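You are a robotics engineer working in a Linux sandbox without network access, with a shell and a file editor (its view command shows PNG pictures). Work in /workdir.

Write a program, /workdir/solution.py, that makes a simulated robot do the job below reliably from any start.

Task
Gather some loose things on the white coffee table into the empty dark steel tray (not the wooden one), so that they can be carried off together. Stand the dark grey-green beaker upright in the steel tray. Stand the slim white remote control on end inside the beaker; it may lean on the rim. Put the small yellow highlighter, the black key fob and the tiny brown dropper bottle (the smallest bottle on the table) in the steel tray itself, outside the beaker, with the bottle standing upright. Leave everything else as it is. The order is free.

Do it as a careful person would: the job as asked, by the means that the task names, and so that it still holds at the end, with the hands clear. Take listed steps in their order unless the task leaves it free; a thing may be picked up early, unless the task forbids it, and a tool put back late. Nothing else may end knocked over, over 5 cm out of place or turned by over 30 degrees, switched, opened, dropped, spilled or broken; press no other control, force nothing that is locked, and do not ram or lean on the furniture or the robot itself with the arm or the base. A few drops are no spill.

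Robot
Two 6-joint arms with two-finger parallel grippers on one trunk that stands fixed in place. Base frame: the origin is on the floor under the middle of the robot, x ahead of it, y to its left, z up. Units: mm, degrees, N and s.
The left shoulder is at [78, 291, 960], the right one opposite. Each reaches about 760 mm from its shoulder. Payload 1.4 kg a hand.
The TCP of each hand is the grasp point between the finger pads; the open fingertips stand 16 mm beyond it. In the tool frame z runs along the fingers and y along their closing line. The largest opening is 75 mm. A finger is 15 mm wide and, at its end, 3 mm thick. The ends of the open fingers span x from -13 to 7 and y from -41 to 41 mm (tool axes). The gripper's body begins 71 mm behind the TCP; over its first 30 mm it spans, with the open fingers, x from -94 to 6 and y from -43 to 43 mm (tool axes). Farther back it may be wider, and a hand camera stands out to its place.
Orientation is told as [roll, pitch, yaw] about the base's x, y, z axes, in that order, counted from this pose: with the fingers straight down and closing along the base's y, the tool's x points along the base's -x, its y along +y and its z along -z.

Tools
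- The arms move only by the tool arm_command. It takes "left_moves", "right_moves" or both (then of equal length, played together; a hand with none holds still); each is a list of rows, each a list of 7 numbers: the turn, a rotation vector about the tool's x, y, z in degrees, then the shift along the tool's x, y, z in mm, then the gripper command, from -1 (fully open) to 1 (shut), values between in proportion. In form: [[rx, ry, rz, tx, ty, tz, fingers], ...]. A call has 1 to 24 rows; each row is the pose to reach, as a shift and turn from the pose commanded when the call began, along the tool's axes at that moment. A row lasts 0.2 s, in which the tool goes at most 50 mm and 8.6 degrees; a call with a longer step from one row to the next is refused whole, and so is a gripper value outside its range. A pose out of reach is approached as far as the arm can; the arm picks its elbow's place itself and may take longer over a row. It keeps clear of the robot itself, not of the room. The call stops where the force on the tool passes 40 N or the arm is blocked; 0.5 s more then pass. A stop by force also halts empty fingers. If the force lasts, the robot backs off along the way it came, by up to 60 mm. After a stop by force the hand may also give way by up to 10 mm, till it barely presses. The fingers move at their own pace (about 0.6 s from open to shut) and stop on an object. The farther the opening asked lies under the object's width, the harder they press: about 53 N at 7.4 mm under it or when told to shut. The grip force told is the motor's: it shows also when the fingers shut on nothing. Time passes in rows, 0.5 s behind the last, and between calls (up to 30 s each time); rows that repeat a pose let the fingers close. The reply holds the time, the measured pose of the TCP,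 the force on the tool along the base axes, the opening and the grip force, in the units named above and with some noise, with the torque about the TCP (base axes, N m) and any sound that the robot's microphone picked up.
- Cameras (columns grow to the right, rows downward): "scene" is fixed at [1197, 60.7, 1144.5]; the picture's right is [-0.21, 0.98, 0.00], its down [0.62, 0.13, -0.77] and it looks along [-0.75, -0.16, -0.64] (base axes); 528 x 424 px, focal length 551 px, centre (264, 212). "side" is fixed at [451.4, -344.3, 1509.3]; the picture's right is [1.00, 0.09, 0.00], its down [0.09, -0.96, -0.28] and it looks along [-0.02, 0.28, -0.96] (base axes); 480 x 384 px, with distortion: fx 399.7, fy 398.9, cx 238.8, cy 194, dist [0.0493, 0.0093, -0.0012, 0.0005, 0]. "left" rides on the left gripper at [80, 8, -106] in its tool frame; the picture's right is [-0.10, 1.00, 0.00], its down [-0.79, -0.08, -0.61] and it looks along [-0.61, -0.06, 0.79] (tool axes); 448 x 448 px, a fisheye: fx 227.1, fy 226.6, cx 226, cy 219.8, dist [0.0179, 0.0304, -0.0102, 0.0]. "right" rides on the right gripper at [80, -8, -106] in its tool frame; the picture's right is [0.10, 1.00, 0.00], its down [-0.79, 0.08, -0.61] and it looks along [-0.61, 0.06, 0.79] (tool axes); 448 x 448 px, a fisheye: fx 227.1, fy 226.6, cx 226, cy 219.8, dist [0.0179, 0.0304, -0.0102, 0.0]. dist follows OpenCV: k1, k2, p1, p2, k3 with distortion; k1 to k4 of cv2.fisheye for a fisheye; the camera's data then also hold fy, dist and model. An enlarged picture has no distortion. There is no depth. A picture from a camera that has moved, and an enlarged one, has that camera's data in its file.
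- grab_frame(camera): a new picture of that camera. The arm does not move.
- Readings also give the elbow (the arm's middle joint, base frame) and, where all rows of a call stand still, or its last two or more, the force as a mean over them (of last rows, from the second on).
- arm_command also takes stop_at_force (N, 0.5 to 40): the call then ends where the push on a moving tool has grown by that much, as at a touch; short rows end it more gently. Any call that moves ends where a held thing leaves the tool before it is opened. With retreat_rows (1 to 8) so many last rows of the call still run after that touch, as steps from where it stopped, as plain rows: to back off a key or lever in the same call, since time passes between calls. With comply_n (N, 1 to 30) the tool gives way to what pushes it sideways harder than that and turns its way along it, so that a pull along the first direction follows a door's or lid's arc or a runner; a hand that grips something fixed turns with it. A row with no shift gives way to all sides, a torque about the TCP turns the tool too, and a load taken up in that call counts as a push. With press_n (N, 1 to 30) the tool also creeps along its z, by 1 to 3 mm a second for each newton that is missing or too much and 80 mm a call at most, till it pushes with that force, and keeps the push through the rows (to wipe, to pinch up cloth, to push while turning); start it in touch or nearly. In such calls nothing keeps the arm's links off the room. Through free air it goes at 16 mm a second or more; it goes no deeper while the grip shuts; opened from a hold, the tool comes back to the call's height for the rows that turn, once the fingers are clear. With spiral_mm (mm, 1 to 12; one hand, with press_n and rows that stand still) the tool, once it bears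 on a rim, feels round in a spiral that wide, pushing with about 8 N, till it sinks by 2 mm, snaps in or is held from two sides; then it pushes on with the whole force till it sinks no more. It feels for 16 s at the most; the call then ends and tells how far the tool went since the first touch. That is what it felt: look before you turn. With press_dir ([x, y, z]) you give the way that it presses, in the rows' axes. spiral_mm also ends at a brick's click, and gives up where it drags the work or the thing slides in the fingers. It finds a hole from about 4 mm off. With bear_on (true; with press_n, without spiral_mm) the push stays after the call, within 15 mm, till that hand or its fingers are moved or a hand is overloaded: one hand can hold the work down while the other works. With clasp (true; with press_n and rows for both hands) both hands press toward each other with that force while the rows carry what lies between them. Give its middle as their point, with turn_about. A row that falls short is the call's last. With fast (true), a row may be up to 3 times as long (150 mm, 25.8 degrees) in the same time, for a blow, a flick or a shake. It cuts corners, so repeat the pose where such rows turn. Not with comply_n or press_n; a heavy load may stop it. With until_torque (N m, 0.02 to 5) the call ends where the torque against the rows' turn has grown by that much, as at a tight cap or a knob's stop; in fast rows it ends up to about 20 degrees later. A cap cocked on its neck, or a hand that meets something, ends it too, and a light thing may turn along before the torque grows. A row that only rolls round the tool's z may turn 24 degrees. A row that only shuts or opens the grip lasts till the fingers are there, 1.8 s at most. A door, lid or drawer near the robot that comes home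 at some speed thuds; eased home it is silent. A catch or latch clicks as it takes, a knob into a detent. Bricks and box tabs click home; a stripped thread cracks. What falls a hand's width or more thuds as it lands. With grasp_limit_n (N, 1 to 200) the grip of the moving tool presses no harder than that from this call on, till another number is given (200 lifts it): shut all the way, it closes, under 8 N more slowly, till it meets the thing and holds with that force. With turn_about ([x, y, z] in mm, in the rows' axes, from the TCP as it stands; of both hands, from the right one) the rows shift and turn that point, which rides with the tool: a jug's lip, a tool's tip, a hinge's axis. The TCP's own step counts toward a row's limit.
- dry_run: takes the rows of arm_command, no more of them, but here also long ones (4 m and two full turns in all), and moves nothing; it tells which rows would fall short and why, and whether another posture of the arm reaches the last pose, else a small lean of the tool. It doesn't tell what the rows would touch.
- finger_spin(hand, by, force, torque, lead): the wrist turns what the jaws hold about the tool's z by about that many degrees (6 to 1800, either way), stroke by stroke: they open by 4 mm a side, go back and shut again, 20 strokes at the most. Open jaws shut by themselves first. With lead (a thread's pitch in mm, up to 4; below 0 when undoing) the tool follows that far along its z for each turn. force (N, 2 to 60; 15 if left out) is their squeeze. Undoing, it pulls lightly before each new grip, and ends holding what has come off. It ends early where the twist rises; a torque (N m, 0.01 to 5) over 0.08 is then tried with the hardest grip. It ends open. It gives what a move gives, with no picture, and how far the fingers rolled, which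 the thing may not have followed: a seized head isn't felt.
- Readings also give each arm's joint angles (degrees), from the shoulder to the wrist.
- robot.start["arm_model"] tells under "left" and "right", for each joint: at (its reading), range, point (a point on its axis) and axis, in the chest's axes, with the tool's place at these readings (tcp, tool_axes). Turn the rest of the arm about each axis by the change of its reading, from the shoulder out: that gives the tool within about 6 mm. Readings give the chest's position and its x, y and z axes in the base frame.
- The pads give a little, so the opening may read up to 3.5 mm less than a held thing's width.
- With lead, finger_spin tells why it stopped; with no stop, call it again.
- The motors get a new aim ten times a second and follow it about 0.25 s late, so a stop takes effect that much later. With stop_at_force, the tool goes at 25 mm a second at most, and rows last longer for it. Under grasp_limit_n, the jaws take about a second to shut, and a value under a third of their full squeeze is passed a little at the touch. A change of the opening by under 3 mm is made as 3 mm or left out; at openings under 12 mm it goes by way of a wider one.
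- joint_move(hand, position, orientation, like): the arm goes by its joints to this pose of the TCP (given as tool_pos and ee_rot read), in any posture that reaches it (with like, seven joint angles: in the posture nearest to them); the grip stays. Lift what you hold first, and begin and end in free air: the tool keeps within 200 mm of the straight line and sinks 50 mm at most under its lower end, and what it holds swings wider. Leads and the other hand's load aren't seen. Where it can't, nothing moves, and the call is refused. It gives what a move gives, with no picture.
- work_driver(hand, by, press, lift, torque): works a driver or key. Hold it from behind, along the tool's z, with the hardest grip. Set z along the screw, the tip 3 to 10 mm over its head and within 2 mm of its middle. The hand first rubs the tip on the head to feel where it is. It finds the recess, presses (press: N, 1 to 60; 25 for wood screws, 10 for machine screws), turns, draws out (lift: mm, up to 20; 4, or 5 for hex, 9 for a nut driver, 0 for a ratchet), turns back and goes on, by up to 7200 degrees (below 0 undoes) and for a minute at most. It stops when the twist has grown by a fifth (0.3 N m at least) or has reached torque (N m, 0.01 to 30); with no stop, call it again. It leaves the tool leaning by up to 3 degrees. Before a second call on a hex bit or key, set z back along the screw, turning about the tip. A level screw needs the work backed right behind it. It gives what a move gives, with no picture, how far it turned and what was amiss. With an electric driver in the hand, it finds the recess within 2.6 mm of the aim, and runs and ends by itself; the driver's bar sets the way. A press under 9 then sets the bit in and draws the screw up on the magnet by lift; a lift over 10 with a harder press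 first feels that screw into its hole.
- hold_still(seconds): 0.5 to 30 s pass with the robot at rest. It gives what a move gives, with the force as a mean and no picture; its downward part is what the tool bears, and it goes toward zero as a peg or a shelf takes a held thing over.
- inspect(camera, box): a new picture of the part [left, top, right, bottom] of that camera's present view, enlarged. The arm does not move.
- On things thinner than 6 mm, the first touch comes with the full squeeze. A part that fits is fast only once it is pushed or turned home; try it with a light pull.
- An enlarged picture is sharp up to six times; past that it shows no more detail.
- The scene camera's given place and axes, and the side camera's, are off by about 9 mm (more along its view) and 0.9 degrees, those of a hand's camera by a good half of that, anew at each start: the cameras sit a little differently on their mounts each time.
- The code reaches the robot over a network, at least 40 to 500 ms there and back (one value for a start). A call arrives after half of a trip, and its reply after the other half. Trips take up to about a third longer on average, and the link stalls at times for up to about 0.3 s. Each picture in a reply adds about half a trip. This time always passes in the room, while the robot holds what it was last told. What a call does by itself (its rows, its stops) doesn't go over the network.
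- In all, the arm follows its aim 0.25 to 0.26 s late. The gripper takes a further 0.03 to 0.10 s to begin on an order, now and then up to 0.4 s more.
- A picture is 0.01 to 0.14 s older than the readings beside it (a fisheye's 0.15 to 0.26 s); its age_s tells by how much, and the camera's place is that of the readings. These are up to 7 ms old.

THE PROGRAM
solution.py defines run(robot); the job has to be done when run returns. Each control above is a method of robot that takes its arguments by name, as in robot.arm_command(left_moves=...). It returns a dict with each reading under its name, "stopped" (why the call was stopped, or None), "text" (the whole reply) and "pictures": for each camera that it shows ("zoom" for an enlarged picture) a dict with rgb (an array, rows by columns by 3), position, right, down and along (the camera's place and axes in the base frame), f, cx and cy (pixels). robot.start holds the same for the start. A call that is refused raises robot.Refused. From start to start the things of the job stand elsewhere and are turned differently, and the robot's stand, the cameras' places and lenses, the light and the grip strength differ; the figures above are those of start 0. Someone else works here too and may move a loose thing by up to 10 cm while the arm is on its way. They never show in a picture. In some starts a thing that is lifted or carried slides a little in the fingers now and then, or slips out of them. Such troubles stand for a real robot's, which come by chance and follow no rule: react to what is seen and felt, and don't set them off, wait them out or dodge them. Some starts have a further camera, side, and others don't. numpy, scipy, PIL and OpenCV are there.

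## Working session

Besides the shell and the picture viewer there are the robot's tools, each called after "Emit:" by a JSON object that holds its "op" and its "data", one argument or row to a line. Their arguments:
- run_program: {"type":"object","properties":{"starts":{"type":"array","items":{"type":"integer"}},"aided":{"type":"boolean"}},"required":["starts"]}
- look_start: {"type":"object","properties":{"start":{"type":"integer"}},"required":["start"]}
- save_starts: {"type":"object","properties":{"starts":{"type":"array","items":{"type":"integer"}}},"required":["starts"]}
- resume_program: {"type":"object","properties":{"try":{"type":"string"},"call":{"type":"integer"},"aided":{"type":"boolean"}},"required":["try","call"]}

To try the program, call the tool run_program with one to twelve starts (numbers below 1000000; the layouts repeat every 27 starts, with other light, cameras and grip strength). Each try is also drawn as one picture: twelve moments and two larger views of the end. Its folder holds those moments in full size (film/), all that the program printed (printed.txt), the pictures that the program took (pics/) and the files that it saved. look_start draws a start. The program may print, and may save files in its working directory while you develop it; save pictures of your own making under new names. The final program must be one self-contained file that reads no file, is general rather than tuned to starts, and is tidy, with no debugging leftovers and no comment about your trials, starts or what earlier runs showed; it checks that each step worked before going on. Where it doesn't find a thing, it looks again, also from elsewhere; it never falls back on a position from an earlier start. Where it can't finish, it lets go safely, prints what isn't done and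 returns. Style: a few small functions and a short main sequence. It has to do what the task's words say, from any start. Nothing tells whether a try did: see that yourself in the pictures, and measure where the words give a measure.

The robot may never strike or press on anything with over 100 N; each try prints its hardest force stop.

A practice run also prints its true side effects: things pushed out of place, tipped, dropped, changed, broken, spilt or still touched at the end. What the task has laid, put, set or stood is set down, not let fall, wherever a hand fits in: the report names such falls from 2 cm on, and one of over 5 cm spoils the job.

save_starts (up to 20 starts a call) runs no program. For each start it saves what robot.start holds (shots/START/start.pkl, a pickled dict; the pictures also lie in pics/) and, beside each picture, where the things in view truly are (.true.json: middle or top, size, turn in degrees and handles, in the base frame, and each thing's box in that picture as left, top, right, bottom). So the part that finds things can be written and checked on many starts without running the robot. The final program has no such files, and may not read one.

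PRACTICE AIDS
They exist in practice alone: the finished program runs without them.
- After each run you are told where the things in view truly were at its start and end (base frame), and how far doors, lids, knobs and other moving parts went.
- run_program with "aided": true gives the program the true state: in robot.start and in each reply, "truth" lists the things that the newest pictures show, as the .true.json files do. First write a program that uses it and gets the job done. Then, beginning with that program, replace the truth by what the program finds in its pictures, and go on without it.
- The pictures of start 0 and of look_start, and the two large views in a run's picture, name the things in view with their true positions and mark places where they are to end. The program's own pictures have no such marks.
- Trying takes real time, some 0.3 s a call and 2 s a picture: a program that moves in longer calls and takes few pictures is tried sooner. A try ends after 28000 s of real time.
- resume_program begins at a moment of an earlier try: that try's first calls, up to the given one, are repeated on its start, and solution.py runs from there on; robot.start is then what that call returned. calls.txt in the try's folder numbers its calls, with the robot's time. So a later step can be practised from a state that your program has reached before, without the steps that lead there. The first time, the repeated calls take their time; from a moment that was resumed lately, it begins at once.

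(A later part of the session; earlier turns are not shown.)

```bash
cd /workdir && cat src/d_arm.py src/e_hand.py src/f_plan.py
```

```text
# ---------------------------------------------------------------- what the arms can reach

def shoulder(side):
    return frame(60, 300 * SIDES[side], 960)


def bearing(side, poses):
    """The direction from the shoulder to the poses."""
    way = poses[..., :3, 3] - shoulder(side)[:3, 3]
    return np.degrees(np.arctan2(way[..., 1], way[..., 0]))


def slack(side, poses):
    """How many degrees the joints stay from their nearest limit in these poses of the hand; below 0: out of reach."""
    upper, fore = 264, 252.2
    wrist = apply(poses, [WRIST])[..., 0, :] - shoulder(side)[:3, 3]
    out = unit(wrist * [1, 1, 0])
    r, across, z = (np.einsum('...i,...ij->j...', axis, poses[..., :3, :3]) for axis in (out, np.cross(UP, out), UP))
    lean = np.arctan2(-r[2], z[2])
    far, high = (wrist * out).sum(-1) - 20 - 74 * np.sin(lean), wrist[..., 2] + 74 * np.cos(lean)
    span = np.hypot(far, high)
    rise = np.arctan2(high, far) + np.arccos(np.clip((upper ** 2 + span ** 2 - fore ** 2) / (2 * upper * span), -1, 1))
    drop = np.arctan2(high - upper * np.sin(rise), far - upper * np.cos(rise))
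    ahead = r * np.cos(lean) + z * np.sin(lean)
    rise, drop, lean, sideways, roll = np.degrees(
        [rise, drop, lean, np.arcsin(across[2].clip(-1, 1)), np.arctan2(ahead[1], ahead[0])])
    return np.min([rise + 28, (rise - drop - 12) / 2, 160 - rise + drop, 88 - abs(drop + 76.25 - lean),
                   88 - abs(sideways), 118 - abs(roll)], 0)


WRIST = [44, 0, 166.3]
# ---------------------------------------------------------------- driving one hand

def path(*stops, step=40):
    """Poses a row apart, from the first of the stops through the others."""
    rows = []
    for a, b in zip(map(numbers, stops), map(numbers, stops[1:])):
        count = int(max(np.linalg.norm((b - a)[:3]) / step, np.linalg.norm((b - a)[3:]) / 6)) + 1
        rows.append(np.linspace(a, b, count + 1)[1:])
    return frame(*np.concatenate(rows).T)


class Hand:
    """A hand and its camera. Its readings are off by `bias` and `tilt`, which are told anew from the pictures."""

    def __init__(self, robot, side):
        self.robot, self.side, self.reading = robot, side, robot.start
        self.bias, self.tilt, self.mount = np.zeros(3), np.eye(4), np.eye(4)
        self.asked, self.load = OPEN, None
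        camera = picture(robot.start['pictures'][side])
        self.camera = camera._replace(pose=inv(self.read) @ camera.pose)

    @property
    def read(self):
        return frame(*self.reading[self.side + '_tool_pos'], *self.reading[self.side + '_ee_rot'])

    @property
    def pose(self):
        return shifted(self.read @ self.tilt, -self.bias)

    @property
    def opening(self):
        return self.reading[self.side + '_opening']

    def as_read(self, poses):
        return shifted(poses, self.bias) @ self.tilt.T

    def slack(self, poses):
        return slack(self.side, self.as_read(poses))

    def is_at(self, pose):
        self.bias = self.read[:3, 3] - pose[:3, 3]
        self.tilt = inv(self.read) @ shifted(pose, self.bias)
        self.tilt[:3, 3] = 0

    def send(self, steps):
        """Play poses that are counted from the hand as it stands."""
        rows = np.c_[Rotation.from_matrix(steps[:, :3, :3]).as_rotvec(degrees=True), steps[:, :3, 3]]
        rows = np.c_[rows * [-1, 1, -1, -1, 1, -1], np.full(len(rows), 1 - 2 * self.asked / OPEN)]
        self.reading = self.robot.arm_command(**{self.side + '_moves': rows.tolist()})
        if self.reading['stopped']:
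            raise Setback(f"the {self.side} arm was stopped: {self.reading['stopped']}")

    def move(self, *stops, step=40):
        rows = np.r_[self.read[None], path(self.read, *map(self.as_read, stops), step=step)]
        for i in range(0, len(rows) - 1, 24):
            self.send(inv(rows[i]) @ rows[i + 1:i + 25])

    def reach(self, pose):
        """Move to the pose, and make up for what the joints' friction leaves undone."""
        for _ in range(4 if self.slack(pose) > 1 else 1):
            if np.linalg.norm((self.pose - pose)[:3, 3]) > 2.5 or turn(self.pose, pose) > 2:
                self.move(pose, step=20)

    def grip(self, opening):
        if self.asked != opening:
            self.asked = opening
            self.send(np.eye(4)[None])

    def look(self, points=None, behind=()):
        """A picture, enlarged round the points if any. The hand and the (model, pose) `behind` count as unseen."""
        self.reading = self.robot.hold_still(seconds=.5)
        if points is None:
            pic = picture(self.robot.grab_frame(camera=self.side)['pictures'][self.side])
            cv2.circle(pic.seen, tuple(pic.centre.astype(int)), 340, 0, 200)
        else:
            uv = project(self.camera, apply(inv(self.pose @ self.mount), points))
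            half = np.clip(np.ptp(uv, axis=0).max() / 2, 37, 150)
            middle = np.clip((uv.min(0) + uv.max(0)) / 2, half, len(self.camera.seen) - half)
            box = np.r_[middle - half, middle + half].astype(int).tolist()
            pic = picture(self.robot.inspect(camera=self.side, box=box)['pictures']['zoom'])
        pic = pic._replace(pose=self.pose @ self.mount @ inv(self.read) @ pic.pose)
        for model, pose in [(finger_model(self.opening) + GRIPPER, self.pose), *behind]:
            pic.seen[grow(draw(pic, model, pose)[1], int(pic.f[0] / 60)) > 0] = 0
        return pic

    def calibrate(self):
        """Tell from the open fingertips how the camera sits on its mount."""
        self.grip(OPEN)
        pic = self.look(apply(self.pose, grid((-20, 7), (-52, 52), (-16, 10))))
        pic.seen[:] = 1
        score, fingers = best(refine(pic, finger_model(OPEN), self.pose @ start, [8, 8, 8, 0, 0, 0], (3, 1.5, .7))
                              for start in combine(frame(y=[-4, 4]), frame([-6, 6], 0, [9, -9])))
        if score > .25:
            self.mount = inv(fingers) @ self.pose @ self.mount
# ---------------------------------------------------------------- keeping clear of the room

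CELL, MAP_CORNER, MAP_CELLS = 2.0, np.array([0, -800]), (800, 500)


def cells(points):
    return np.rint((points[..., :2] - MAP_CORNER) / CELL).astype(np.int32)


def hand_points(opening):
    """The fingers, and with some room round them the gripper's body, the wrist and the camera."""
    cuts = [(-16, 5, 3), (-8, 12, 4), (0, 20, 6), (10, 30, 8), (20, 39, 11), (30, 48, 15), (42, 60, 20), (57, 100, 28)]
    fingers = np.concatenate([grid((-7, back), (opening / 2, opening / 2 + thick), (z, z), 20)
                              for z, back, thick in cuts])
    camera = apply(combine(frame(-86, [-30, -10, 10, 30], 120), frame(pitch=np.arange(0, 360, 45))), [[19, 0, 0]])
    return np.r_[fingers, fingers * [1, -1, 1], grid((-12, 100), (-52, 52), (68, 68), 26), camera[:, 0],
                 grid((-50, 100), (-50, 50), (125, 125), 50), disc(100, 200, 44)[::4]]


def thing_points(name):
    points = corners(MODEL[name], np.eye(4))
    return np.unique(np.round(np.r_[points, points * [.5, 1, 1], points * [0, 1, 1]] / 4), axis=0) * 4


class Terrain:
    """The height of everything on the table, seen from above."""

    def __init__(self, world, without=None):
        self.grown = {0: np.full(MAP_CELLS, TABLE, np.float32)}
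        for k in np.linspace(0, 1, 13):
            size = np.array(TRAY_RIM) if k == 0 else (1 - k) * np.array([398, 268]) + k * np.array(TRAY_FLOOR)
            self.fill(apply(world['tray'], outline(*size, 0, corner=48 - 26 * k)), RIM + k * (FLOOR - RIM))
        for name in SIZE.keys() & world.keys() - {without}:
            points = corners(MODEL[name], world[name])
            self.fill(points, points[:, 2].max())
        for points in sum(world['clutter'].values(), []):
            self.fill(points, points[0, 2])

    def fill(self, points, height):
        cv2.fillConvexPoly(self.grown[0], cv2.convexHull(cells(points)), float(height))

    def above(self, points, margin):
        """How high the lowest of the points is over what stands within `margin` of it."""
        if margin not in self.grown:
            self.grown[margin] = grow(self.grown[0], int(margin / CELL))
        at = cells(points).clip(0, np.array(MAP_CELLS[::-1]) - 1)
        return (points[..., 2] - self.grown[margin][at[..., 1], at[..., 0]]).min(-1)

    def strain(self, points, margins):
        """0 with the widest of the margins round the points, growing as they get less, infinite without any."""
        tight = sum(self.above(points, margin) < -2.5 for margin in margins)
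        return np.where(tight < len(margins), tight ** 2, np.inf)


# ---------------------------------------------------------------- choosing the next step

Holds = namedtuple('Holds', 'poses costs opening drag', defaults=(False,))
Plan = namedtuple('Plan', 'name hand holds places grasp goal cost')
HOME = {'bottle': (10, 78), 'highlighter': (-125, -10), 'fob': (-105, 55), 'beaker': (60, -30)}   # wished-for spots


def in_tray(world, pose):
    return bool((abs((inv(world['tray']) @ pose)[:2, 3]) < np.array(TRAY_RIM) / 2 - 15).all())


def rest_on(poses, points, height):
    """The poses raised or lowered till the lowest of their points is at this height."""
    return shifted(poses, (height - apply(poses, points)[..., 2].min(-1))[..., None] * UP)


def grasps(world, name, by_end=False):
    """Ways to take the thing: the beaker by its rim, the bottle by its body, the others across their width."""
    pose, turns, pitches = world[name], frame(yaw=np.arange(0, 360, 15)), np.arange(-45, 26, 5)
    if name == 'beaker':
        walls = frame(0, [39.5, -39.5], 54, [-5, 5])
        poses, opening = combine(pose, turns, walls, frame(pitch=pitches[:10]), frame(-8, 0, -4)), 40
    elif name == 'bottle':
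        poses, opening = combine(pose, turns, frame(pitch=pitches[:-3]), frame(-4, 0, 4)), 56
    else:
        along, pitches = ([50], [10, 15, 20, 25]) if by_end else ([0, -10, -20], pitches)
        poses = combine(frame(*pose[:3, 3], yaw=heading(pose) + [0, 180]), frame(along), frame(pitch=pitches),
                        frame(-2, 0, 9))
        poses = rest_on(poses, [[-7, 0, -16], [5, 0, -16]], FLOOR if in_tray(world, pose) else TABLE)
        return Holds(poses, 0 if by_end else (1 - poses[:, 2, 2]) * 6 + gap(poses, pose) / 15, SIZE[name][1] + 24)
    return Holds(poses, (1 - poses[:, 2, 2]) * 6, opening)


def presses(world, name, hand):
    """Ways to put one tip of the open fingers on a flat thing's nearer half. That reaches farther than any grasp."""
    length, width, height = SIZE[name]
    ends = shifted(world[name] @ frame([(width - length) / 2, (length - width) / 2]), height / 2 * UP)
    spot = min(ends, key=lambda end: gap(end, shoulder(hand.side)))
    aims = combine(frame(*spot[:3, 3], yaw=bearing(hand.side, spot) + np.arange(-30, 31, 10)),
                   frame(5, 0, 4, 0, np.arange(-54, -29, 4)))
    poses = np.concatenate([combine(aims, frame(yaw=-side * np.array([0, 20, 40, 60])), frame(7, side * 38.5, 16))
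                            for side in (-1, 1)])
    return Holds(poses, np.maximum(5 - hand.slack(poses), 0) ** 2, OPEN, drag=True)


def stretch(hand, poses):
    """The cost of coming near the joints' limits."""
    room = hand.slack(poses)
    return np.where(room > 1.5, np.maximum(8 - room, 0) ** 2 / 8, np.inf)


def change(poses, now):
    """A cost that makes a new plan keep to the pose already taken."""
    return np.minimum(gap(poses, now) + turn(poses, now), 40) / 10


def choose(world, name, hand, holds, places, held=False):
    """The cheapest pair of a hold and a place for which the hand reaches and fits at both ends, or None."""
    terrain, points = Terrain(world, name), hand_points(holds.opening)
    costs = holds.costs + turn(holds.poses, hand.pose) / 100 + change(holds.poses, hand.pose)
    if not held:
        costs = costs + terrain.strain(apply(holds.poses, points), (2, 6, 10, 16))
        costs = costs + (0 if holds.drag else stretch(hand, holds.poses))
    usable = [i for i in np.argsort(costs)[:80] if costs[i] < 200]
    goals, goal_costs = places(world, name, hand)
    goal_costs = goal_costs + held * change(goals, world[name])
    goals, goal_costs = goals[np.isfinite(goal_costs)], goal_costs[np.isfinite(goal_costs)]
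    if not usable or not len(goals):
        return None
    grips = inv(world[name]) @ holds.poses[usable]
    totals = np.array([stretch(hand, goals @ grip) + cost + goal_costs for grip, cost in zip(grips, costs[usable])])
    order, plan = np.argsort(totals, axis=None)[:np.isfinite(totals).sum()], None
    for start in range(0, len(order), 500):
        i, j = np.unravel_index(order[start:start + 500], totals.shape)
        if plan and plan.cost <= totals[i[0], j[0]]:
            break
        way = [world[name] + k * (goals[j] - world[name]) for k in ((.25, .5, .75, 1) if holds.drag else (1,))]
        full = totals[i, j] + np.max([terrain.strain(apply(w @ grips[i], points), (2, 6, 12)) for w in way], 0)
        k = full.argmin()
        if full[k] < (plan.cost if plan else np.inf):
            plan = Plan(name, hand, holds, places, grips[i[k]], goals[j[k]], full[k])
    return plan


def spots(world, name, hand, places, height, yaws):
    """The thing at those of the places that the hand may reach, and the cost of its nearness to anything else."""
    goals = combine(places[gap(places, shoulder(hand.side)) < 640], frame(yaw=yaws))
    goals[:, 2, 3] = height + SIZE[name][2] / 2
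    return goals, Terrain(world, name).strain(apply(goals, thing_points(name)), (4, 10, 16, 24))


def tray_places(world, name, hand, home=None):
    floor = combine(world['tray'], frame(*grid((-155, 155), (-95, 95), (0, 0), 10).T))
    yaws = np.arange(0, 360, 20) if name in FLAT else heading(world[name]) + np.arange(-60, 61, 20)
    goals, costs = spots(world, name, hand, floor, FLOOR, yaws)
    costs = costs + gap(goals, world['tray'] @ frame(*home or HOME[name])) / 25
    if name == 'beaker':
        turns = bearing(hand.side, goals)[:, None] + [-30, -15, 0, 15, 30]
        costs = costs + stretch(hand, frame(goals[:, :1, 3], goals[:, 1:2, 3], FLOOR + 125, 0, -75, turns)).min(1)
    return goals, costs


def corner_cleared(world, name, hand):
    return tray_places(world, name, hand, home=(-110, -70))


def in_beaker(world, name, hand):
    stand = frame(*world['beaker'][:2, 3], FLOOR + 5 + SIZE[name][0] / 2, yaw=np.arange(0, 360, 10))
    goals = combine(stand, frame(pitch=[-90, 90]), frame(roll=[0, 180]))
    return goals, np.zeros(len(goals))


def on_table(world, goals, costs, name):
    """Rule out places nearer to the table's edge than anything has been seen to stand."""
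    return goals, np.where(apply(goals, thing_points(name))[..., 0].min(1) > world['edge'], costs, np.inf)


def handy_places(world, name, hand):
    """Places on the table where the thing lies well for its grasp: the remote across the arm, the others along it."""
    around = combine(frame(*world[name][:2, 3]), frame(*grid((-150, 90), (-120, 120), (0, 0), 15).T))
    goals, costs = spots(world, name, hand, around, TABLE, np.arange(0, 360, 20))
    askew = abs(np.sin(np.radians(heading(goals) - bearing(hand.side, goals) - 90 * (name == 'remote'))))
    wanted = 330 if name == 'remote' else 440
    costs = costs + 20 * askew + abs(gap(goals, shoulder(hand.side)) - wanted) / 15 + gap(goals, world[name]) / 50
    return on_table(world, goals, costs, name)


def nearer_places(world, name, hand):
    """Places nearer to the shoulder that the thing can slide to in a straight line."""
    shifts = grid((-200, 40), (-140, 140), (0, 0), 10)
    goals = combine(frame(*shifts.T), world[name])
    way = apply(world[name], thing_points(name)) + shifts[:, None]
    terrain, now = Terrain(world, name), apply(world[name], thing_points(name))
    costs = terrain.strain(way, (4, 12, 24, 40)) + 3 * np.max(
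        [terrain.strain(now + k * (way - now), (0, 4)) for k in (.2, .4, .6, .8)], 0)
    left, before = gap(goals, shoulder(hand.side)), gap(world[name], shoulder(hand.side))
    costs = np.where(left < before - 25, costs + abs(left - 400) / 8 + gap(goals, world[name]) / 50, np.inf)
    return (goals, costs) if in_tray(world, world[name]) else on_table(world, goals, costs, name)


def finished(world, name):
    pose = world.get(name)
    if pose is None or not in_tray(world, pose):
        return False
    if name == 'remote':
        return finished(world, 'beaker') and bool(gap(pose, world['beaker']) < 30 and abs(pose[2, 0]) > .8)
    return name in FLAT or bool(pose[2, 2] > .9)


def next_step(world, hands, name):
    """Carry the thing to its place; else make room for it, lay it better on the table or slide it nearer."""
    hand, other = sorted(hands, key=lambda hand: gap(world[name], shoulder(hand.side)))
    final = grasps(world, name, by_end=name == 'remote'), in_beaker if name == 'remote' else tray_places
    plan = choose(world, name, hand, *final)
    placed = [thing for thing in SMALL if finished(world, thing)]
    if not plan and placed and choose({k: v for k, v in world.items() if k not in placed}, name, hand, *final):
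        blocker = min(placed, key=lambda thing: gap(world[thing], shoulder(hand.side)))
        plan = (choose(world, blocker, other, presses(world, blocker, other), nearer_places) if blocker in FLAT
                else choose(world, blocker, other, grasps(world, blocker), corner_cleared))
    if not plan and name in FLAT:
        plan = (choose(world, name, hand, grasps(world, name), handy_places)
                or choose(world, name, hand, presses(world, name, hand), nearer_places))
    return plan


def next_plan(world, hands):
    """The first step that can be made: tall things go before the flat ones beside them, near ones before far ones."""
    flat = sorted({'highlighter', 'fob'} & world.keys(), key=lambda name: gap(world[name], shoulder('left')))
    for name in ['bottle', *flat, 'beaker'] + ['remote'] * finished(world, 'beaker'):
        plan = name in world and not finished(world, name) and next_step(world, hands, name)
        if plan:
            return plan
```

```bash
cd /workdir && cat src/g_see.py src/h_act.py src/i_main.py
```

```text
# ---------------------------------------------------------------- finding the things

SURE = .36      # the least score of a match that is believed
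STEEL = .42     # the tray's brightness, counted from the table's


def ground(world, pose):
    """How bright the surface under a thing is."""
    return STEEL if in_tray(world, pose) else 1.0


def distinct(found, count, apart=25):
    """The best matches that are not at the same place."""
    kept = []
    for score, pose in sorted(found, key=lambda match: -match[0]):
        if len(kept) < count and all(gap(pose, other) > apart for _, other in kept):
            kept.append((score, pose))
    return kept


def find_tray(pic):
    """The steel tray's score and pose in a picture whose camera may be tilted by some degrees."""
    found, eye = [], frame(*pic.pose[:3, 3])
    for roll, pitch in product((-4, 0, 4), repeat=2):
        tilt = eye @ frame(roll=roll, pitch=pitch) @ inv(eye)
        view = window(pic._replace(pose=tilt @ pic.pose), outline(700, 700, RIM, 540), 5, LOOK_DOWN)
        score, pose = search(view, MODEL['tray'], frame(540, 0, RIM, yaw=np.arange(-44, 45, 4)))[0]
        found.append((score, inv(tilt) @ pose))
    found = [refine(pic, MODEL['tray'], pose, [20, 20, 10, 4, 4, 5], (6, 3)) for _, pose in distinct(found, 4, -1)]
    return refine(pic, MODEL['tray'], best(found)[1], [20, 20, 10, 4, 4, 5], (1.8,))


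def find_clutter(pic, world, side):
    """The outlines of the wooden tray and of the tins on it, if their warm colours show on this side."""
    view = window(pic, outline(500, 400, RIM - 10, 520, world['tray'][1, 3] + 370 * side), 2.5, LOOK_DOWN)
    plain = window(pic, apply(world['tray'], outline(400, 500, 0)), 5, LOOK_DOWN).rgb.reshape(-1, 3)
    white = np.median(plain[plain.sum(1) > np.percentile(plain.sum(1), 70)], 0)
    red, green, blue = np.log((cv2.GaussianBlur(view.rgb, (0, 0), 1) + 6.) / (white + 6)).transpose(2, 0, 1)
    warm = view.seen * (red - blue > .35) * (red - green > .12)
    for name in SIZE.keys() & world.keys():
        warm[grow(draw(view, MODEL[name], world[name])[1], 2) > 0] = 0
    patches = cv2.findContours(grow(warm, 1), cv2.RETR_EXTERNAL, cv2.CHAIN_APPROX_NONE)[0]
    patches = [patch[:, 0] for patch in patches if np.ptp(patch[:, 0], axis=0).max() > 50]
    if not patches:
        return []
    edge = view.pose[:3, 3] + ray(view, cv2.convexHull(np.concatenate(patches))[:, 0]) * (view.pose[2, 3] - RIM + 10)
    return [edge + 15 * UP, edge + [28, 28 * side, 235]]


def resting(name, places, yaws):
    """The thing on the table at all these places and yaws."""
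    return combine(frame(*np.transpose(places)[:2], TABLE + SIZE[name][2] / 2), frame(yaw=yaws))


def candidates(pic, world, name, side):
    """Where the thing may be, in the tray or on this side of it, going by a wide picture."""
    area = grid((300, 740), world['tray'][1, 3] + side * np.array([-110, 400]), [TABLE + SIZE[name][2] / 2] * 2, 130)
    view = window(pic, area, 1.6 if name in SMALL else 2.5, LOOK_DOWN, margin=40)
    poses = resting(name, [area.mean(0)], np.arange(0, 360, 12)) if name in FLAT else resting(name, area, [0])
    found = [(score, pose) for shade in (1.0, STEEL) for score, pose in search(view, MODEL[name], poses, shade)
             if ground(world, pose) == shade]
    poses = combine([pose for _, pose in distinct(found, 5)], frame(yaw=[0, 180] if name in FLAT else 0))
    return distinct([refine(pic, MODEL[name], pose, [8, 8, 0, 0, 0, 10 * (name in FLAT)], (2, 1.2), ground(world, pose))
                     for pose in poses], 3)


def sight(world, hand, name, pose, doubt, play, behind=()):
    """Look closely for the thing within `doubt` of the pose, and fit it with this play: (score, pose)."""
    around = (corners(MODEL[name], pose)[:, None] + doubt * np.r_[np.eye(3), -np.eye(3)]).reshape(-1, 3)
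    pic, shade = hand.look(around, behind), ground(world, pose)
    depths = np.outer(unit(pose[:3, 3] - pic.pose[:3, 3]), np.unique([-play[2], 0, play[2]]))
    tries = combine(frame(*depths.T), pose, frame(yaw=np.unique([-play[5], 0, play[5]])))
    found = search(window(pic, around, 1.2), MODEL[name], tries, shade)
    return refine(pic, MODEL[name], found[0][1], play, (2, 1, .6), shade) if found else (0.0, pose)


def level(pose, height):
    return frame(*pose[:2, 3], height, yaw=heading(pose))


def take_bearings(world, hand, seen):
    """Tell the hand's tilt and height from the tray as seen, and put all that is known where this hand reads it."""
    stance = frame(z=RIM) @ inv(seen) @ hand.pose
    origin = level(hand.read, 0) @ inv(level(stance, 0))
    change = origin @ frame(z=RIM) @ inv(world['tray'])
    world.update({name: change @ world[name] for name in MODEL.keys() & world.keys()}, by=hand)
    hand.is_at(origin @ stance)


def locate(world, hand, name, pic):
    """The thing's pose: where it was last, or else wherever the wide picture shows something like it."""
    def guesses():
        if name in world:
            yield world[name]
        yield from (pose for score, pose in candidates(pic, world, name, SIDES[hand.side]) if score > .4)
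    for guess in guesses():
        score, pose = sight(world, hand, name, guess, 20, [8, 8, 0, 0, 0, 8 * (name in FLAT)])
        if score > SURE:
            return pose


def look_round(world, hand, names, ahead, aside):
    """Look down from one spot beside the tray, and return the names of the things that it did not show."""
    side = SIDES[hand.side]
    travel(world, hand, frame(ahead, world['tray'][1, 3] + side * aside, 790, pitch=-10))
    pic, before = hand.look(), hand.pose
    score, tray = find_tray(pic)
    if score < .3:
        return names
    take_bearings(world, hand, tray)
    pic, missing = pic._replace(pose=hand.pose @ inv(before) @ pic.pose), []
    for name in names:
        elsewhere = name in world and side * (world[name] - world['tray'])[1, 3] < -150
        pose = world[name] if elsewhere else locate(world, hand, name, pic)
        if pose is None:
            missing.append(name)
        else:
            world[name] = pose
            world['edge'] = min(world['edge'], corners(MODEL[name], pose)[:, 0].min())
    world['clutter'][hand.side] = find_clutter(pic, world, side)
    return missing


def survey(world, hands):
    """Find the things anew; what one spot doesn't show is sought from the others."""
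    missing = list(SIZE)
    for spot, hand in product([(430, 130), (400, 40), (470, 260)], hands):
        missing = look_round(world, hand, missing, *spot)
        if not missing:
            break
    for name in missing:
        if not finished(world, name):
            world.pop(name, None)
# ---------------------------------------------------------------- handling the things

def raised(pose, height):
    return shifted(pose, max(height - pose[2, 3], 0) * UP)


def travel(world, hand, goal):
    """Go up, across and down to the goal, just so high that the hand and its load pass over everything."""
    terrain, points = Terrain(world, hand.load), hand_points(hand.opening)
    if hand.load:
        points = np.r_[points, apply(inv(hand.pose) @ world[hand.load], thing_points(hand.load))]
    way = np.r_[hand.pose[None], path(hand.pose, goal, step=15)]
    needs = [(way[:, 2, 3] + 20 - terrain.above(apply(way, points), margin)).max() for margin in (24, 12, 4)]
    height, before = next(need for need in needs if need < needs[-1] + 70), hand.pose
    hand.move(raised(hand.pose, height), raised(goal, height), goal)
    hand.reach(goal)
    if hand.load:
        world[hand.load] = hand.pose @ inv(before) @ world[hand.load]


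def lower(hand, goal, beyond):
    """Come straight down to the goal, and at most so far beyond it, till the hand no longer follows."""
    hand.reach(shifted(goal, 35 * UP))
    hand.move(shifted(goal, 12 * UP), step=12)
    heights = [hand.pose[2, 3]]
    while heights[-1] > goal[2, 3] + 1.5 - beyond:
        hand.move(shifted(hand.pose, (goal - hand.pose)[:3, 3] * [.4, .4, 0] - 3 * UP))
        heights.append(hand.pose[2, 3])
        if len(heights) > 2 and heights[-3] - heights[-1] < 2.2:
            hand.move(shifted(hand.pose, 4 * UP))
            break


def over(world, name, hand, pose):
    """The pose from which the hand looks at a thing before it comes down on it."""
    top = corners(MODEL[name], world[name])[:, 2].max()
    return raised(shifted(pose, 45 * UP), top + 35 + pose[2, 3] - apply(pose, hand_points(hand.opening))[:, 2].min())


def approach(world, plan):
    """Bring the hand over the thing and look. What the thing seems to be off is put down to the hand's readings."""
    name, hand = plan.name, plan.hand
    for attempt in range(4):
        hand.grip(plan.holds.opening)
        hover = over(world, name, hand, world[name] @ plan.grasp)
        if attempt and gap(hover, hand.pose) < 20 and turn(hover, hand.pose) < 12:
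            break
        travel(world, hand, hover)
        score, seen = sight(world, hand, name, world[name], 30, [12, 12, 16, 2, 2, 8 * (name in FLAT)])
        if score < SURE:
            del world[name]
            raise Setback(f'the {name} is not where it was')
        error = (seen - world[name])[:3, 3].clip([-18, -18, -40], [18, 18, 40])
        hand.bias = hand.bias + error
        before, world[name] = world[name], level(shifted(seen, -error), world[name][2, 3])
        plan = choose(world, name, hand, plan.holds._replace(poses=world[name] @ inv(before) @ plan.holds.poses),
                      plan.places)
        if not plan:
            return None
    travel(world, hand, over(world, name, hand, world[name] @ plan.grasp))
    return plan


def check_load(world, hand):
    """See that the thing is in the hand, and how it sits there."""
    name = hand.load
    score, seen = sight(world, hand, name, world[name], 12, [6, 6, 6, 5, 5, 5])
    if score < .3 or (name != 'beaker' and abs(hand.opening - SIZE[name][1]) > 7):
        raise Setback(f'the {name} is not in the hand')
    world[name] = seen


def pick_up(world, plan):
    name, hand = plan.name, plan.hand
    lower(hand, world[name] @ plan.grasp, 15 * (name in FLAT))
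    hand.grip(0)
    hand.load, before = name, hand.pose
    hand.move(shifted(hand.pose, 35 * UP), step=12)
    world[name] = shifted(hand.pose @ inv(before) @ world[name], (before - world[name] @ plan.grasp)[2, 3] * UP)
    check_load(world, hand)


def sight_tray(world, hand):
    """Tell from the tray where the hand truly is."""
    pic, before = hand.look(behind=[(MODEL[hand.load], world[hand.load])]), hand.pose
    under = level(hand.pose, RIM)
    model = [(apply(inv(under) @ world['tray'], points), colour,
              [(apply(inv(under) @ world['tray'], mark), shade) for mark, shade in marks])
             for points, colour, marks in MODEL['tray']]
    score, seen = refine(pic, model, under, [10, 10, 8, 2, 2, 2], (8, 4, 2))
    if score > .25:
        hand.is_at(under @ inv(seen) @ before)
        world[hand.load] = hand.pose @ inv(before) @ world[hand.load]


def sight_beaker(world, hand, goal):
    """Tell from the beaker where the hand truly is, looking past the remote from behind and aside."""
    back = frame(yaw=heading(goal))[:3, :3] @ [-100, 65 * np.sign(goal[1, 3] - world['tray'][1, 3]), 0]
    travel(world, hand, shifted(goal, back))
    score, seen = sight(world, hand, 'beaker', world['beaker'], 25, [12, 12, 12, 2, 2, 0],
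                        [(MODEL[hand.load], world[hand.load])])
    if score > .3:
        error = (seen - world['beaker'])[:3, 3]
        hand.bias, world[hand.load] = hand.bias + error, shifted(world[hand.load], -error)


def put_down(world, plan):
    name, hand, looks = plan.name, plan.hand, 0
    while True:
        plan = choose(world, name, hand, Holds(hand.pose[None], 0, plan.holds.opening), plan.places, held=True)
        if not plan:
            raise Setback(f'there is no place for the {name} as it is held')
        goal = plan.goal @ plan.grasp
        hover = shifted(goal, (130 if plan.places is in_beaker else 60) * UP)
        if looks > 2 or looks and gap(hover, hand.pose) < 25 + 120 * (plan.places is in_beaker):
            break
        looks += 1
        if plan.places is in_beaker:
            sight_beaker(world, hand, hover)
        else:
            travel(world, hand, hover)
            sight_tray(world, hand)
        check_load(world, hand)
    travel(world, hand, hover)
    lower(hand, goal, 15)
    hand.grip(plan.holds.opening)
    hand.load, world[name] = None, plan.goal
    hand.move(over(world, name, hand, hand.pose), step=12)


def slide(world, plan):
    """Bend the soft wrist so that a fingertip bears on the thing, and draw it along."""
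    name, hand = plan.name, plan.hand
    lower(hand, world[name] @ plan.grasp, 15)
    wrist = frame(*apply(hand.pose, [[44, 0, 240]])[0], yaw=bearing(hand.side, hand.pose))
    start, way = hand.pose, (plan.goal - world[name])[:3, 3]
    bent = wrist @ frame(pitch=15) @ inv(wrist) @ start
    hand.move(bent, shifted(bent, way), shifted(start, way), shifted(start, way + 50 * UP), step=8)
    world[name] = plan.goal


def confirm(world, hand, name):
    """See that the thing has come to rest where it was meant to."""
    score, seen = sight(world, hand, name, world[name], 25, [12, 12, 8, 2, 2, 15 * (name in FLAT)])
    if score < SURE:
        del world[name]
        raise Setback(f'the {name} did not come to rest as it should')
    world[name] = level(seen, world[name][2, 3])


def let_go(world, hand):
    """Set down whatever the hand may still hold, and lift the hand clear."""
    if hand.load:
        world.pop(hand.load, None)
        hand.load = None
    hand.grip(OPEN)
    hand.move(shifted(hand.pose, 60 * UP))
# ---------------------------------------------------------------- the job

def take_turn(world, hands, hand):
    """Move the other hand out of the way, and look round with this one."""
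    if world['by'] not in (None, hand):
        travel(world, world['by'], frame(380, 330 * SIDES[world['by'].side], 820))
    survey(world, sorted(hands, key=lambda other: other is not hand))


def carry_out(world, plan):
    plan = approach(world, plan)
    if not plan:
        return
    if plan.holds.drag:
        slide(world, plan)
    else:
        pick_up(world, plan)
        put_down(world, plan)
    if plan.places is not in_beaker:
        confirm(world, plan.hand, plan.name)


def run(robot):
    hands = [Hand(robot, side) for side in ('right', 'left')]
    world = {'tray': frame(540, -25, RIM), 'edge': np.inf, 'by': None,
             'clutter': {side: [outline(900, 800, 740, 450, 400 * sign)] for side, sign in SIDES.items()}}
    for hand in hands:
        hand.calibrate()
    hand, fresh = hands[0], False
    for _ in range(30):
        try:
            plan = world['by'] and next_plan(world, hands)
            if plan and plan.hand is world['by']:
                hand, fresh = plan.hand, False
                carry_out(world, plan)
            elif plan or not fresh:
                hand, fresh = plan.hand if plan else hand, True
                take_turn(world, hands, hand)
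            else:
                break
        except Setback as trouble:
            print(trouble)
            let_go(world, hand)
            world['by'], fresh = None, False
    undone = [name for name in SIZE if not finished(world, name)]
    print('Not in place: ' + ', '.join(undone) if undone else 'Everything is in the tray.')
```

```bash
cd /workdir && cat dev.py dv.py ed.py lg.sh t12.py t5.py t8.py; ls runs
```

```text
# dev wrapper: logs the program's steps to out.txt, pictures to log.pkl / sheet*.jpg
from dv import *
import dv, traceback
G=vars(dv); LOG=[]; IMS=[]; S={}
def P(*a): print(*a,file=S['f'],flush=True)
def N(p): return '['+' '.join(f'{v:.0f}' for v in numbers(p))+']'
def V(v): return '['+' '.join(f'{x:.1f}' for x in v)+']'
def wrap(owner,name):
    def deco(fn):
        get=(lambda:G[name]) if owner is None else (lambda:getattr(owner,name)); orig=get()
        new=lambda *a,**k: fn(orig,*a,**k)
        if owner is None: G[name]=new
        else: setattr(owner,name,new)
    return deco
class Spy:
    def __init__(s,r): s.r=r; s.start=r.start; s.Refused=r.Refused; s.n=0; s.truth=r.start.get('truth')
    def __getattr__(s,k):
        def call(**kw):
            s.n+=1; t0=time.time(); x=getattr(s.r,k)(**kw); S['T'][k]=S['T'].get(k,0)+time.time()-t0
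            if s.n>S['max']: raise SystemError('too long')
            if x.get('truth'): s.truth=x['truth']
            t=x.get('text','')
            for l in t.split('\n'):
                if any(w in l.lower() for w in('sound','heard','thud','fell short','left the')): P('   !!',s.n,l[:200])
            if x.get('stopped'): P('   !! stopped',s.n,x['stopped'])
            return x
        return call
def tru(name):
    try:
        t=[t for t in S['r'].truth if t['name']==NAME[name] and 'centre' in t][0]
        return f"true {t['centre']} yaw {t['yaw']:.0f} z {t['foot_top_z']}"
    except Exception: return ''
def show(pic,model,pose,txt):
    im=(bright(pic.rgb)*(.6+.4*pic.seen[...,None])).astype(np.uint8); overlay(pic,model,pose,im)
    im=cv2.resize(im[::-1,::-1],(224,224),interpolation=cv2.INTER_AREA); cv2.putText(im,f'{len(LOG)} {txt}',(2,14),0,.5,(255,255,0),1); IMS.append(im)
@wrap(Hand,'look')
def _(f,h,*a,**k):
    S['pic']=f(h,*a,**k); S['hp']=h.pose; return S['pic']
def keep(kind,**k):
    LOG.append(dict(kind=kind,pic=tuple(S['pic']),hand=S['hp'],call=S['r'].n,truth=S['r'].truth,**k))
@wrap(None,'sight')
def _(f,world,h,name,pose,doubt,play,*a,**k):
    s,p=f(world,h,name,pose,doubt,play,*a,**k); who=sys._getframe(2).f_code.co_name
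    show(S['pic'],MODEL[name],p,f'{who[:5]} {name[:3]} {s:.2f}')
    P(f'  #{len(LOG)} c{S["r"].n} {who} {name} {s:.2f} {N(p)} d{V(np.r_[(p-pose)[:3,3],numbers(inv(pose)@p)[3:]])} op {h.opening:.1f}',tru(name))
    keep(who,name=name,pose=pose,fit=p,score=s,shade=ground(world,pose),doubt=doubt,play=play,opening=h.opening); return s,p
@wrap(None,'find_tray')
def _(f,pic):
    s,p=f(pic); show(pic,MODEL['tray'],p,f'tray {s:.2f}'); P(f' #{len(LOG)} c{S["r"].n} tray {s:.2f} {N(p)}',tru('tray')); keep('tray',fit=p,score=s); return s,p
@wrap(None,'take_bearings')
def _(f,world,h,seen):
    f(world,h,seen); P('   ',h.side,'tray',N(world['tray']),'bias',V(h.bias),V(numbers(h.tilt)[3:]))
@wrap(None,'refine')
def _(f,*a,**k):
    S['last']=f(*a,**k); return S['last']
@wrap(None,'sight_tray')
def _(f,world,h):
    b=h.bias; f(world,h); p=S['hp']@inv(h.pose)@world['tray']; s=S['last'][0]
    show(S['pic'],MODEL['tray'],p,f'tray {s:.2f}'); P(f'  #{len(LOG)} c{S["r"].n} tray {s:.2f} bias',V(b),'->',V(h.bias),V(numbers(h.tilt)[3:])); keep('near_tray',pose=world['tray'],fit=p,score=s)
@wrap(None,'lower')
def _(f,h,goal,beyond):
    n=S['r'].n; f(h,goal,beyond); P(f'  c{S["r"].n} lower {N(goal)} off {V(numbers(h.pose)-numbers(goal))} calls {S["r"].n-n} slack {h.slack(h.pose):.1f} F {h.reading[h.side+"_contact_force"]}')
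@wrap(None,'approach')
def _(f,world,p):
    P(f'c{S["r"].n} t{time.time()-S["t"]:.0f} PLAN {p.hand.side} {p.name} {p.places.__name__} cost {p.cost:.0f} from {N(world[p.name]@p.grasp)} to {N(p.goal@p.grasp)}')
    return f(world,p)
@wrap(Hand,'calibrate')
def _(f,h):
    f(h); P(h.side,'mount',V(h.mount[:3,3]))
G['print']=lambda *a: (P('>>',*a),print(*a))
def run(robot,fn=None):
    S.update(T={},max=600,f=open('out.txt','w'),r=Spy(robot),t=time.time()); LOG.clear(); IMS.clear()
    try: (fn or dv.run)(S['r'])
    except Exception: P(traceback.format_exc())
    P(f'end c{S["r"].n} t{time.time()-S["t"]:.0f} cpu{time.process_time():.0f}',{k:round(v) for k,v in S['T'].items()})
    pickle.dump(LOG,open('log.pkl','wb'))
    for i in range(0,len(IMS),42): mont(IMS[i:i+42],7,f'sheet{i//42}.jpg')
# dev helpers: loads the src parts into this namespace
import glob,pickle,time,sys,os
for _f in sorted(glob.glob('/workdir/src/[a-y]_*.py')): exec(compile(open(_f).read(),_f,'exec'))
from mont import mont
np.set_printoptions(precision=1,suppress=True,linewidth=200)
NAME={'remote':'remote control','fob':'key fob','highlighter':'small highlighter','bottle':'dropper bottle','beaker':'dark green beaker','tray':'steel tray'}
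def true_pose(T,k):
    t=[t for t in T if t['name']==NAME[k] and 'centre' in t][0]
    if k=='tray': return frame(*t['centre'][:2],RIM,yaw=(t['yaw']+180)%180-90)
    P=frame(*t['centre'][:2],t['foot_top_z'][0]+SIZE[k][2]/2,yaw=t['yaw'] if k not in('bottle','beaker') else 0)
    return P@frame(-12) if k=='fob' else P
def bright(im): return (255*(im/255)**.6).astype(np.uint8)
def overlay(pic,model,T,im,col=(255,0,0)):
    for pts0,c,marks in model:
        for pts in [pts0]+[f[0] for f in marks]:
            cv2.polylines(im,[cv2.convexHull((project(pic,apply(T,pts)).clip(-1e4,1e4)*16).astype(np.int32))],True,col,1,cv2.LINE_AA,4)
def hand_of(r,h): return frame(*r[h+'_tool_pos'],*r[h+'_ee_rot'])
def pics(pat):
    for f in sorted(glob.glob(pat)):
        last={}
        for tag,r in pickle.load(open(f,'rb')):
            last={**last,**r}
            if tag!='start':
                for c,p in r.get('pictures',{}).items(): yield f.split('/')[1],tag,picture(p),last
def sub(path,*pairs):
    path='/workdir/'+path; s=open(path).read()
    for a,b in zip(pairs[::2],pairs[1::2]):
        assert a in s,(path,a); s=s.replace(a,b)
    open(path,'w').write(s)
#!/bin/bash
# compact log: without survey lines unless -a
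if [ "$2" = -a ]; then cat runs/$1*/out.txt; else grep -v -e ' locate ' -e '^ #' -e 'mount' runs/$1*/out.txt; fi | sed -e 's/ true \[/ T[/' -e 's/\.0\b//g' -e 's/-0\b/0/g' -e 's/, / /g' | cut -c1-190
# compare tray fits on lookouts (v/looks_*.pkl) and near looks
from dv import *
import dv
def near_set(runs):
    out=[]
    for f in runs:
        L=pickle.load(open(f+'/log.pkl','rb'))
        for i,e in enumerate(L):
            if e['kind']!='near_tray': continue
            z=L[i+1]; T=[t for t in z['truth'] if t['name']==NAME[z['name']] and 'centre' in t][0]
            tt=[true_pose(q['truth'],'tray') for q in L[:i+1] if any(t['name']=='steel tray' and 'centre' in t for t in q['truth'])][-1]
            rel=(inv(z['hand'])@z['fit']@frame(12*(z['name']=='fob')))[:3,3]
            out.append((f[9:]+f'#{i}',Picture(*e['pic']),e['hand'],e['pose'],rel,apply(inv(tt),[T['centre']])[0]))
    return out
def fit_rim(pic, tray, pivot, play, floor=0):
    edges=[outline(420,290,-2,corner=55),outline(400,270,0,corner=45)]+[outline(354,224,-43,corner=22)]*floor
    pts=[];
    for o in edges:
        o=np.r_[o,o[:1]]; s=np.r_[0,np.cumsum(np.linalg.norm(np.diff(o,axis=0),axis=1))]
        p=np.stack([np.interp(np.linspace(0,s[-1],110,endpoint=False),s,c) for c in o.T],1); n=np.cross(unit(np.roll(p,-1,0)-np.roll(p,1,0)),UP); pts.append(np.stack([p,p+n]))
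    pts=apply(inv(pivot)@tray,np.concatenate(pts,1))
    grey=np.log(pic.rgb.mean(2).astype(np.float32)+6); x,cov=np.zeros(6),np.diag(np.square(play)); rng=np.random.default_rng(0)
    for blur in (3,2.5,2,1.5,1.2,1,.8,.8,.8,.8):
        g=cv2.GaussianBlur(grey,(0,0),blur); d=np.dstack([cv2.Sobel(g,-1,1,0),cv2.Sobel(g,-1,0,1)])*pic.seen[...,None]*blur/8
        pose=pivot@frame(*x); uv=project(pic,apply(pose,pts)); t=np.roll(uv[0],-1,0)-np.roll(uv[0],1,0); n=unit(t[:,::-1]*[1,-1]); n*=np.sign((n*(uv[1]-uv[0])).sum(1))[:,None]
        xs=rng.multivariate_normal(x,cov,1500); uv=project(pic,apply(pivot@frame(*xs.T),pts[0])).astype(np.float32)
        r=(cv2.remap(d,uv,None,cv2.INTER_LINEAR)*n).sum(-1); r[:,220:]=abs(r[:,220:])*.5
        r=np.where(r>0,r,-.3*r); sc=(r/(r+K)).mean(1)-PR*((xs/play)**2).sum(1)
        top=xs[np.argsort(-sc)[:80]]; x,cov=top.mean(0),1.5*np.cov(top.T)
    return sc.max(),pivot@frame(*x)@inv(pivot)@tray
K=.06;PR=.002
M2=[solid(outline(420,290,-3,corner=55),outline(420,290,-2,corner=55),(.45,.45,.45),(outline(400,270,0,corner=45),(.27,.27,.27)),(outline(354,224,-43,corner=22),(.38,.38,.38)))]
def render(pic,tray,pivot,play,M=M2):
    k=inv(pivot)@tray; model=[(apply(k,p),c,[(apply(k,m),s) for m,s in marks]) for p,c,marks in M]
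    w=dv.window; dv.window=lambda pic,pts,grain:w(pic,pts,grain,LOOK_DOWN)
    s,p=refine(pic,model,pivot,play,(6,3,1.8)); dv.window=w; return s,p@k
METH={'render':render,'edge':fit_rim,'edge+floor':lambda *a:fit_rim(*a,floor=1)}
if __name__=='__main__':
  if sys.argv[1]=='far':
    L=sum([pickle.load(open(f,'rb')) for f in sorted(glob.glob('v/looks_*.pkl'))],[])
    L=[l for l in L if l[0].split('#')[0][-2:]!='18' or int(l[0].split('#')[1])<35]
    for tag,p,H,tt in L:
        pic=Picture(*p); row=f'{tag[9:]:7}'
        for k,m in METH.items():
            t0=time.time(); s,T=m(pic,tt@frame(5,-4,6,1,-1,1),tt,np.array([10,10,10,3,3,2.])); row+=f' | {s:.2f} '+' '.join(f'{v:5.1f}' for v in (numbers(tt@inv(T)@H)-numbers(H))[:5])
        print(row,flush=True)
  else:
    for tag,pic,H,tray,rel,true in near_set(sys.argv[2:]):
        row=f'{tag:7}'+' '.join(f'{v:4.0f}' for v in apply(inv(tray)@H,[rel])[0]-true)
        for k,m in METH.items():
            s,T=m(pic,tray,level(H,H[2,3]),np.array([15,15,10,3,3,2.])); row+=f' | {s:.2f} '+' '.join(f'{v:4.0f}' for v in np.r_[apply(inv(T)@H,[rel])[0]-true,numbers(inv(T)@tray)[3:5]])
        print(row,flush=True)
from dv import *
from tr import truth
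class Stub:
    def __init__(s,side): s.side=side; s.pose=frame(450,150*SIDES[side],800); s.bias=np.zeros(3)
    def slack(s,p): return slack(s.side,shifted(p,s.bias))
def world_of(n):
    t=truth(n); T=list(t.values()); w={k:true_pose(T,k) for k in NAME}
    bx,by=w['bottle'][:2,3]; 
    tin=[v for k,v in t.items() if k=='tall red tea tin']
    if tin: bx,by=tin[0]['centre'][0]-87,tin[0]['centre'][1]-195
    w['clutter']={'left':[outline(500,500,490,bx+245,by+115+250),outline(450,450,700,bx+245,by+115+250)]}
    w['edge']=w['bottle'][0,3]-14
    return w
if __name__=='__main__':
  for a in sys.argv[1:]:
    n=int(a); w=world_of(n%27); s=f'{n}: '; t0=time.time(); hands=[Stub('left'),Stub('right')]
    if n>=27:
        for h in hands: h.bias=np.random.default_rng(n).normal(0,7,3)
    for i in range(14):
        p=next_plan(w,hands)
        if not p: break
        H=p.goal@p.grasp; G=w[p.name]@p.grasp; w[p.name]=p.goal
        s+=f"{p.hand.side[0].upper()}{p.name[:3]}:{p.places.__name__[:4]}({p.cost:.0f}) "
    print(s,'OK' if all(finished(w,k) for k in SIZE) else 'FAIL',round(time.time()-t0),flush=True)
# re-score logged close looks
from dv import *
from collections import defaultdict
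R=defaultdict(list)
for f in sys.argv[1:]:
  for i,e in enumerate(pickle.load(open(f+'/log.pkl','rb'))[:45]):
    pic=Picture(*e['pic'])
    if 'name' in e: s,p=refine(pic,MODEL[e['name']],e['fit'],e['play'],(.6,),e['shade']); R[e['name'],e['kind']].append(f"{i}:{e['score']:.2f}>{s:.2f}")
    elif e['kind']=='tray': s,p=refine(pic,MODEL['tray'],e['fit'],[20,20,10,4,4,5],(1.8,)); R['tray',''].append(f"{i}:{e['score']:.2f}>{s:.2f}")
for k in sorted(R): print(k,*R[k])
003_start0
004_start1
005_start0
006_start11
006_start13
006_start17
006_start2
006_start5
006_start9
007_start15
007_start17
007_start9
008_start9
009_start17
009_start9
010_start15
010_start9
011_start19
011_start5
012_start1
013_start1
014_start18
015_start2
015_start6
```

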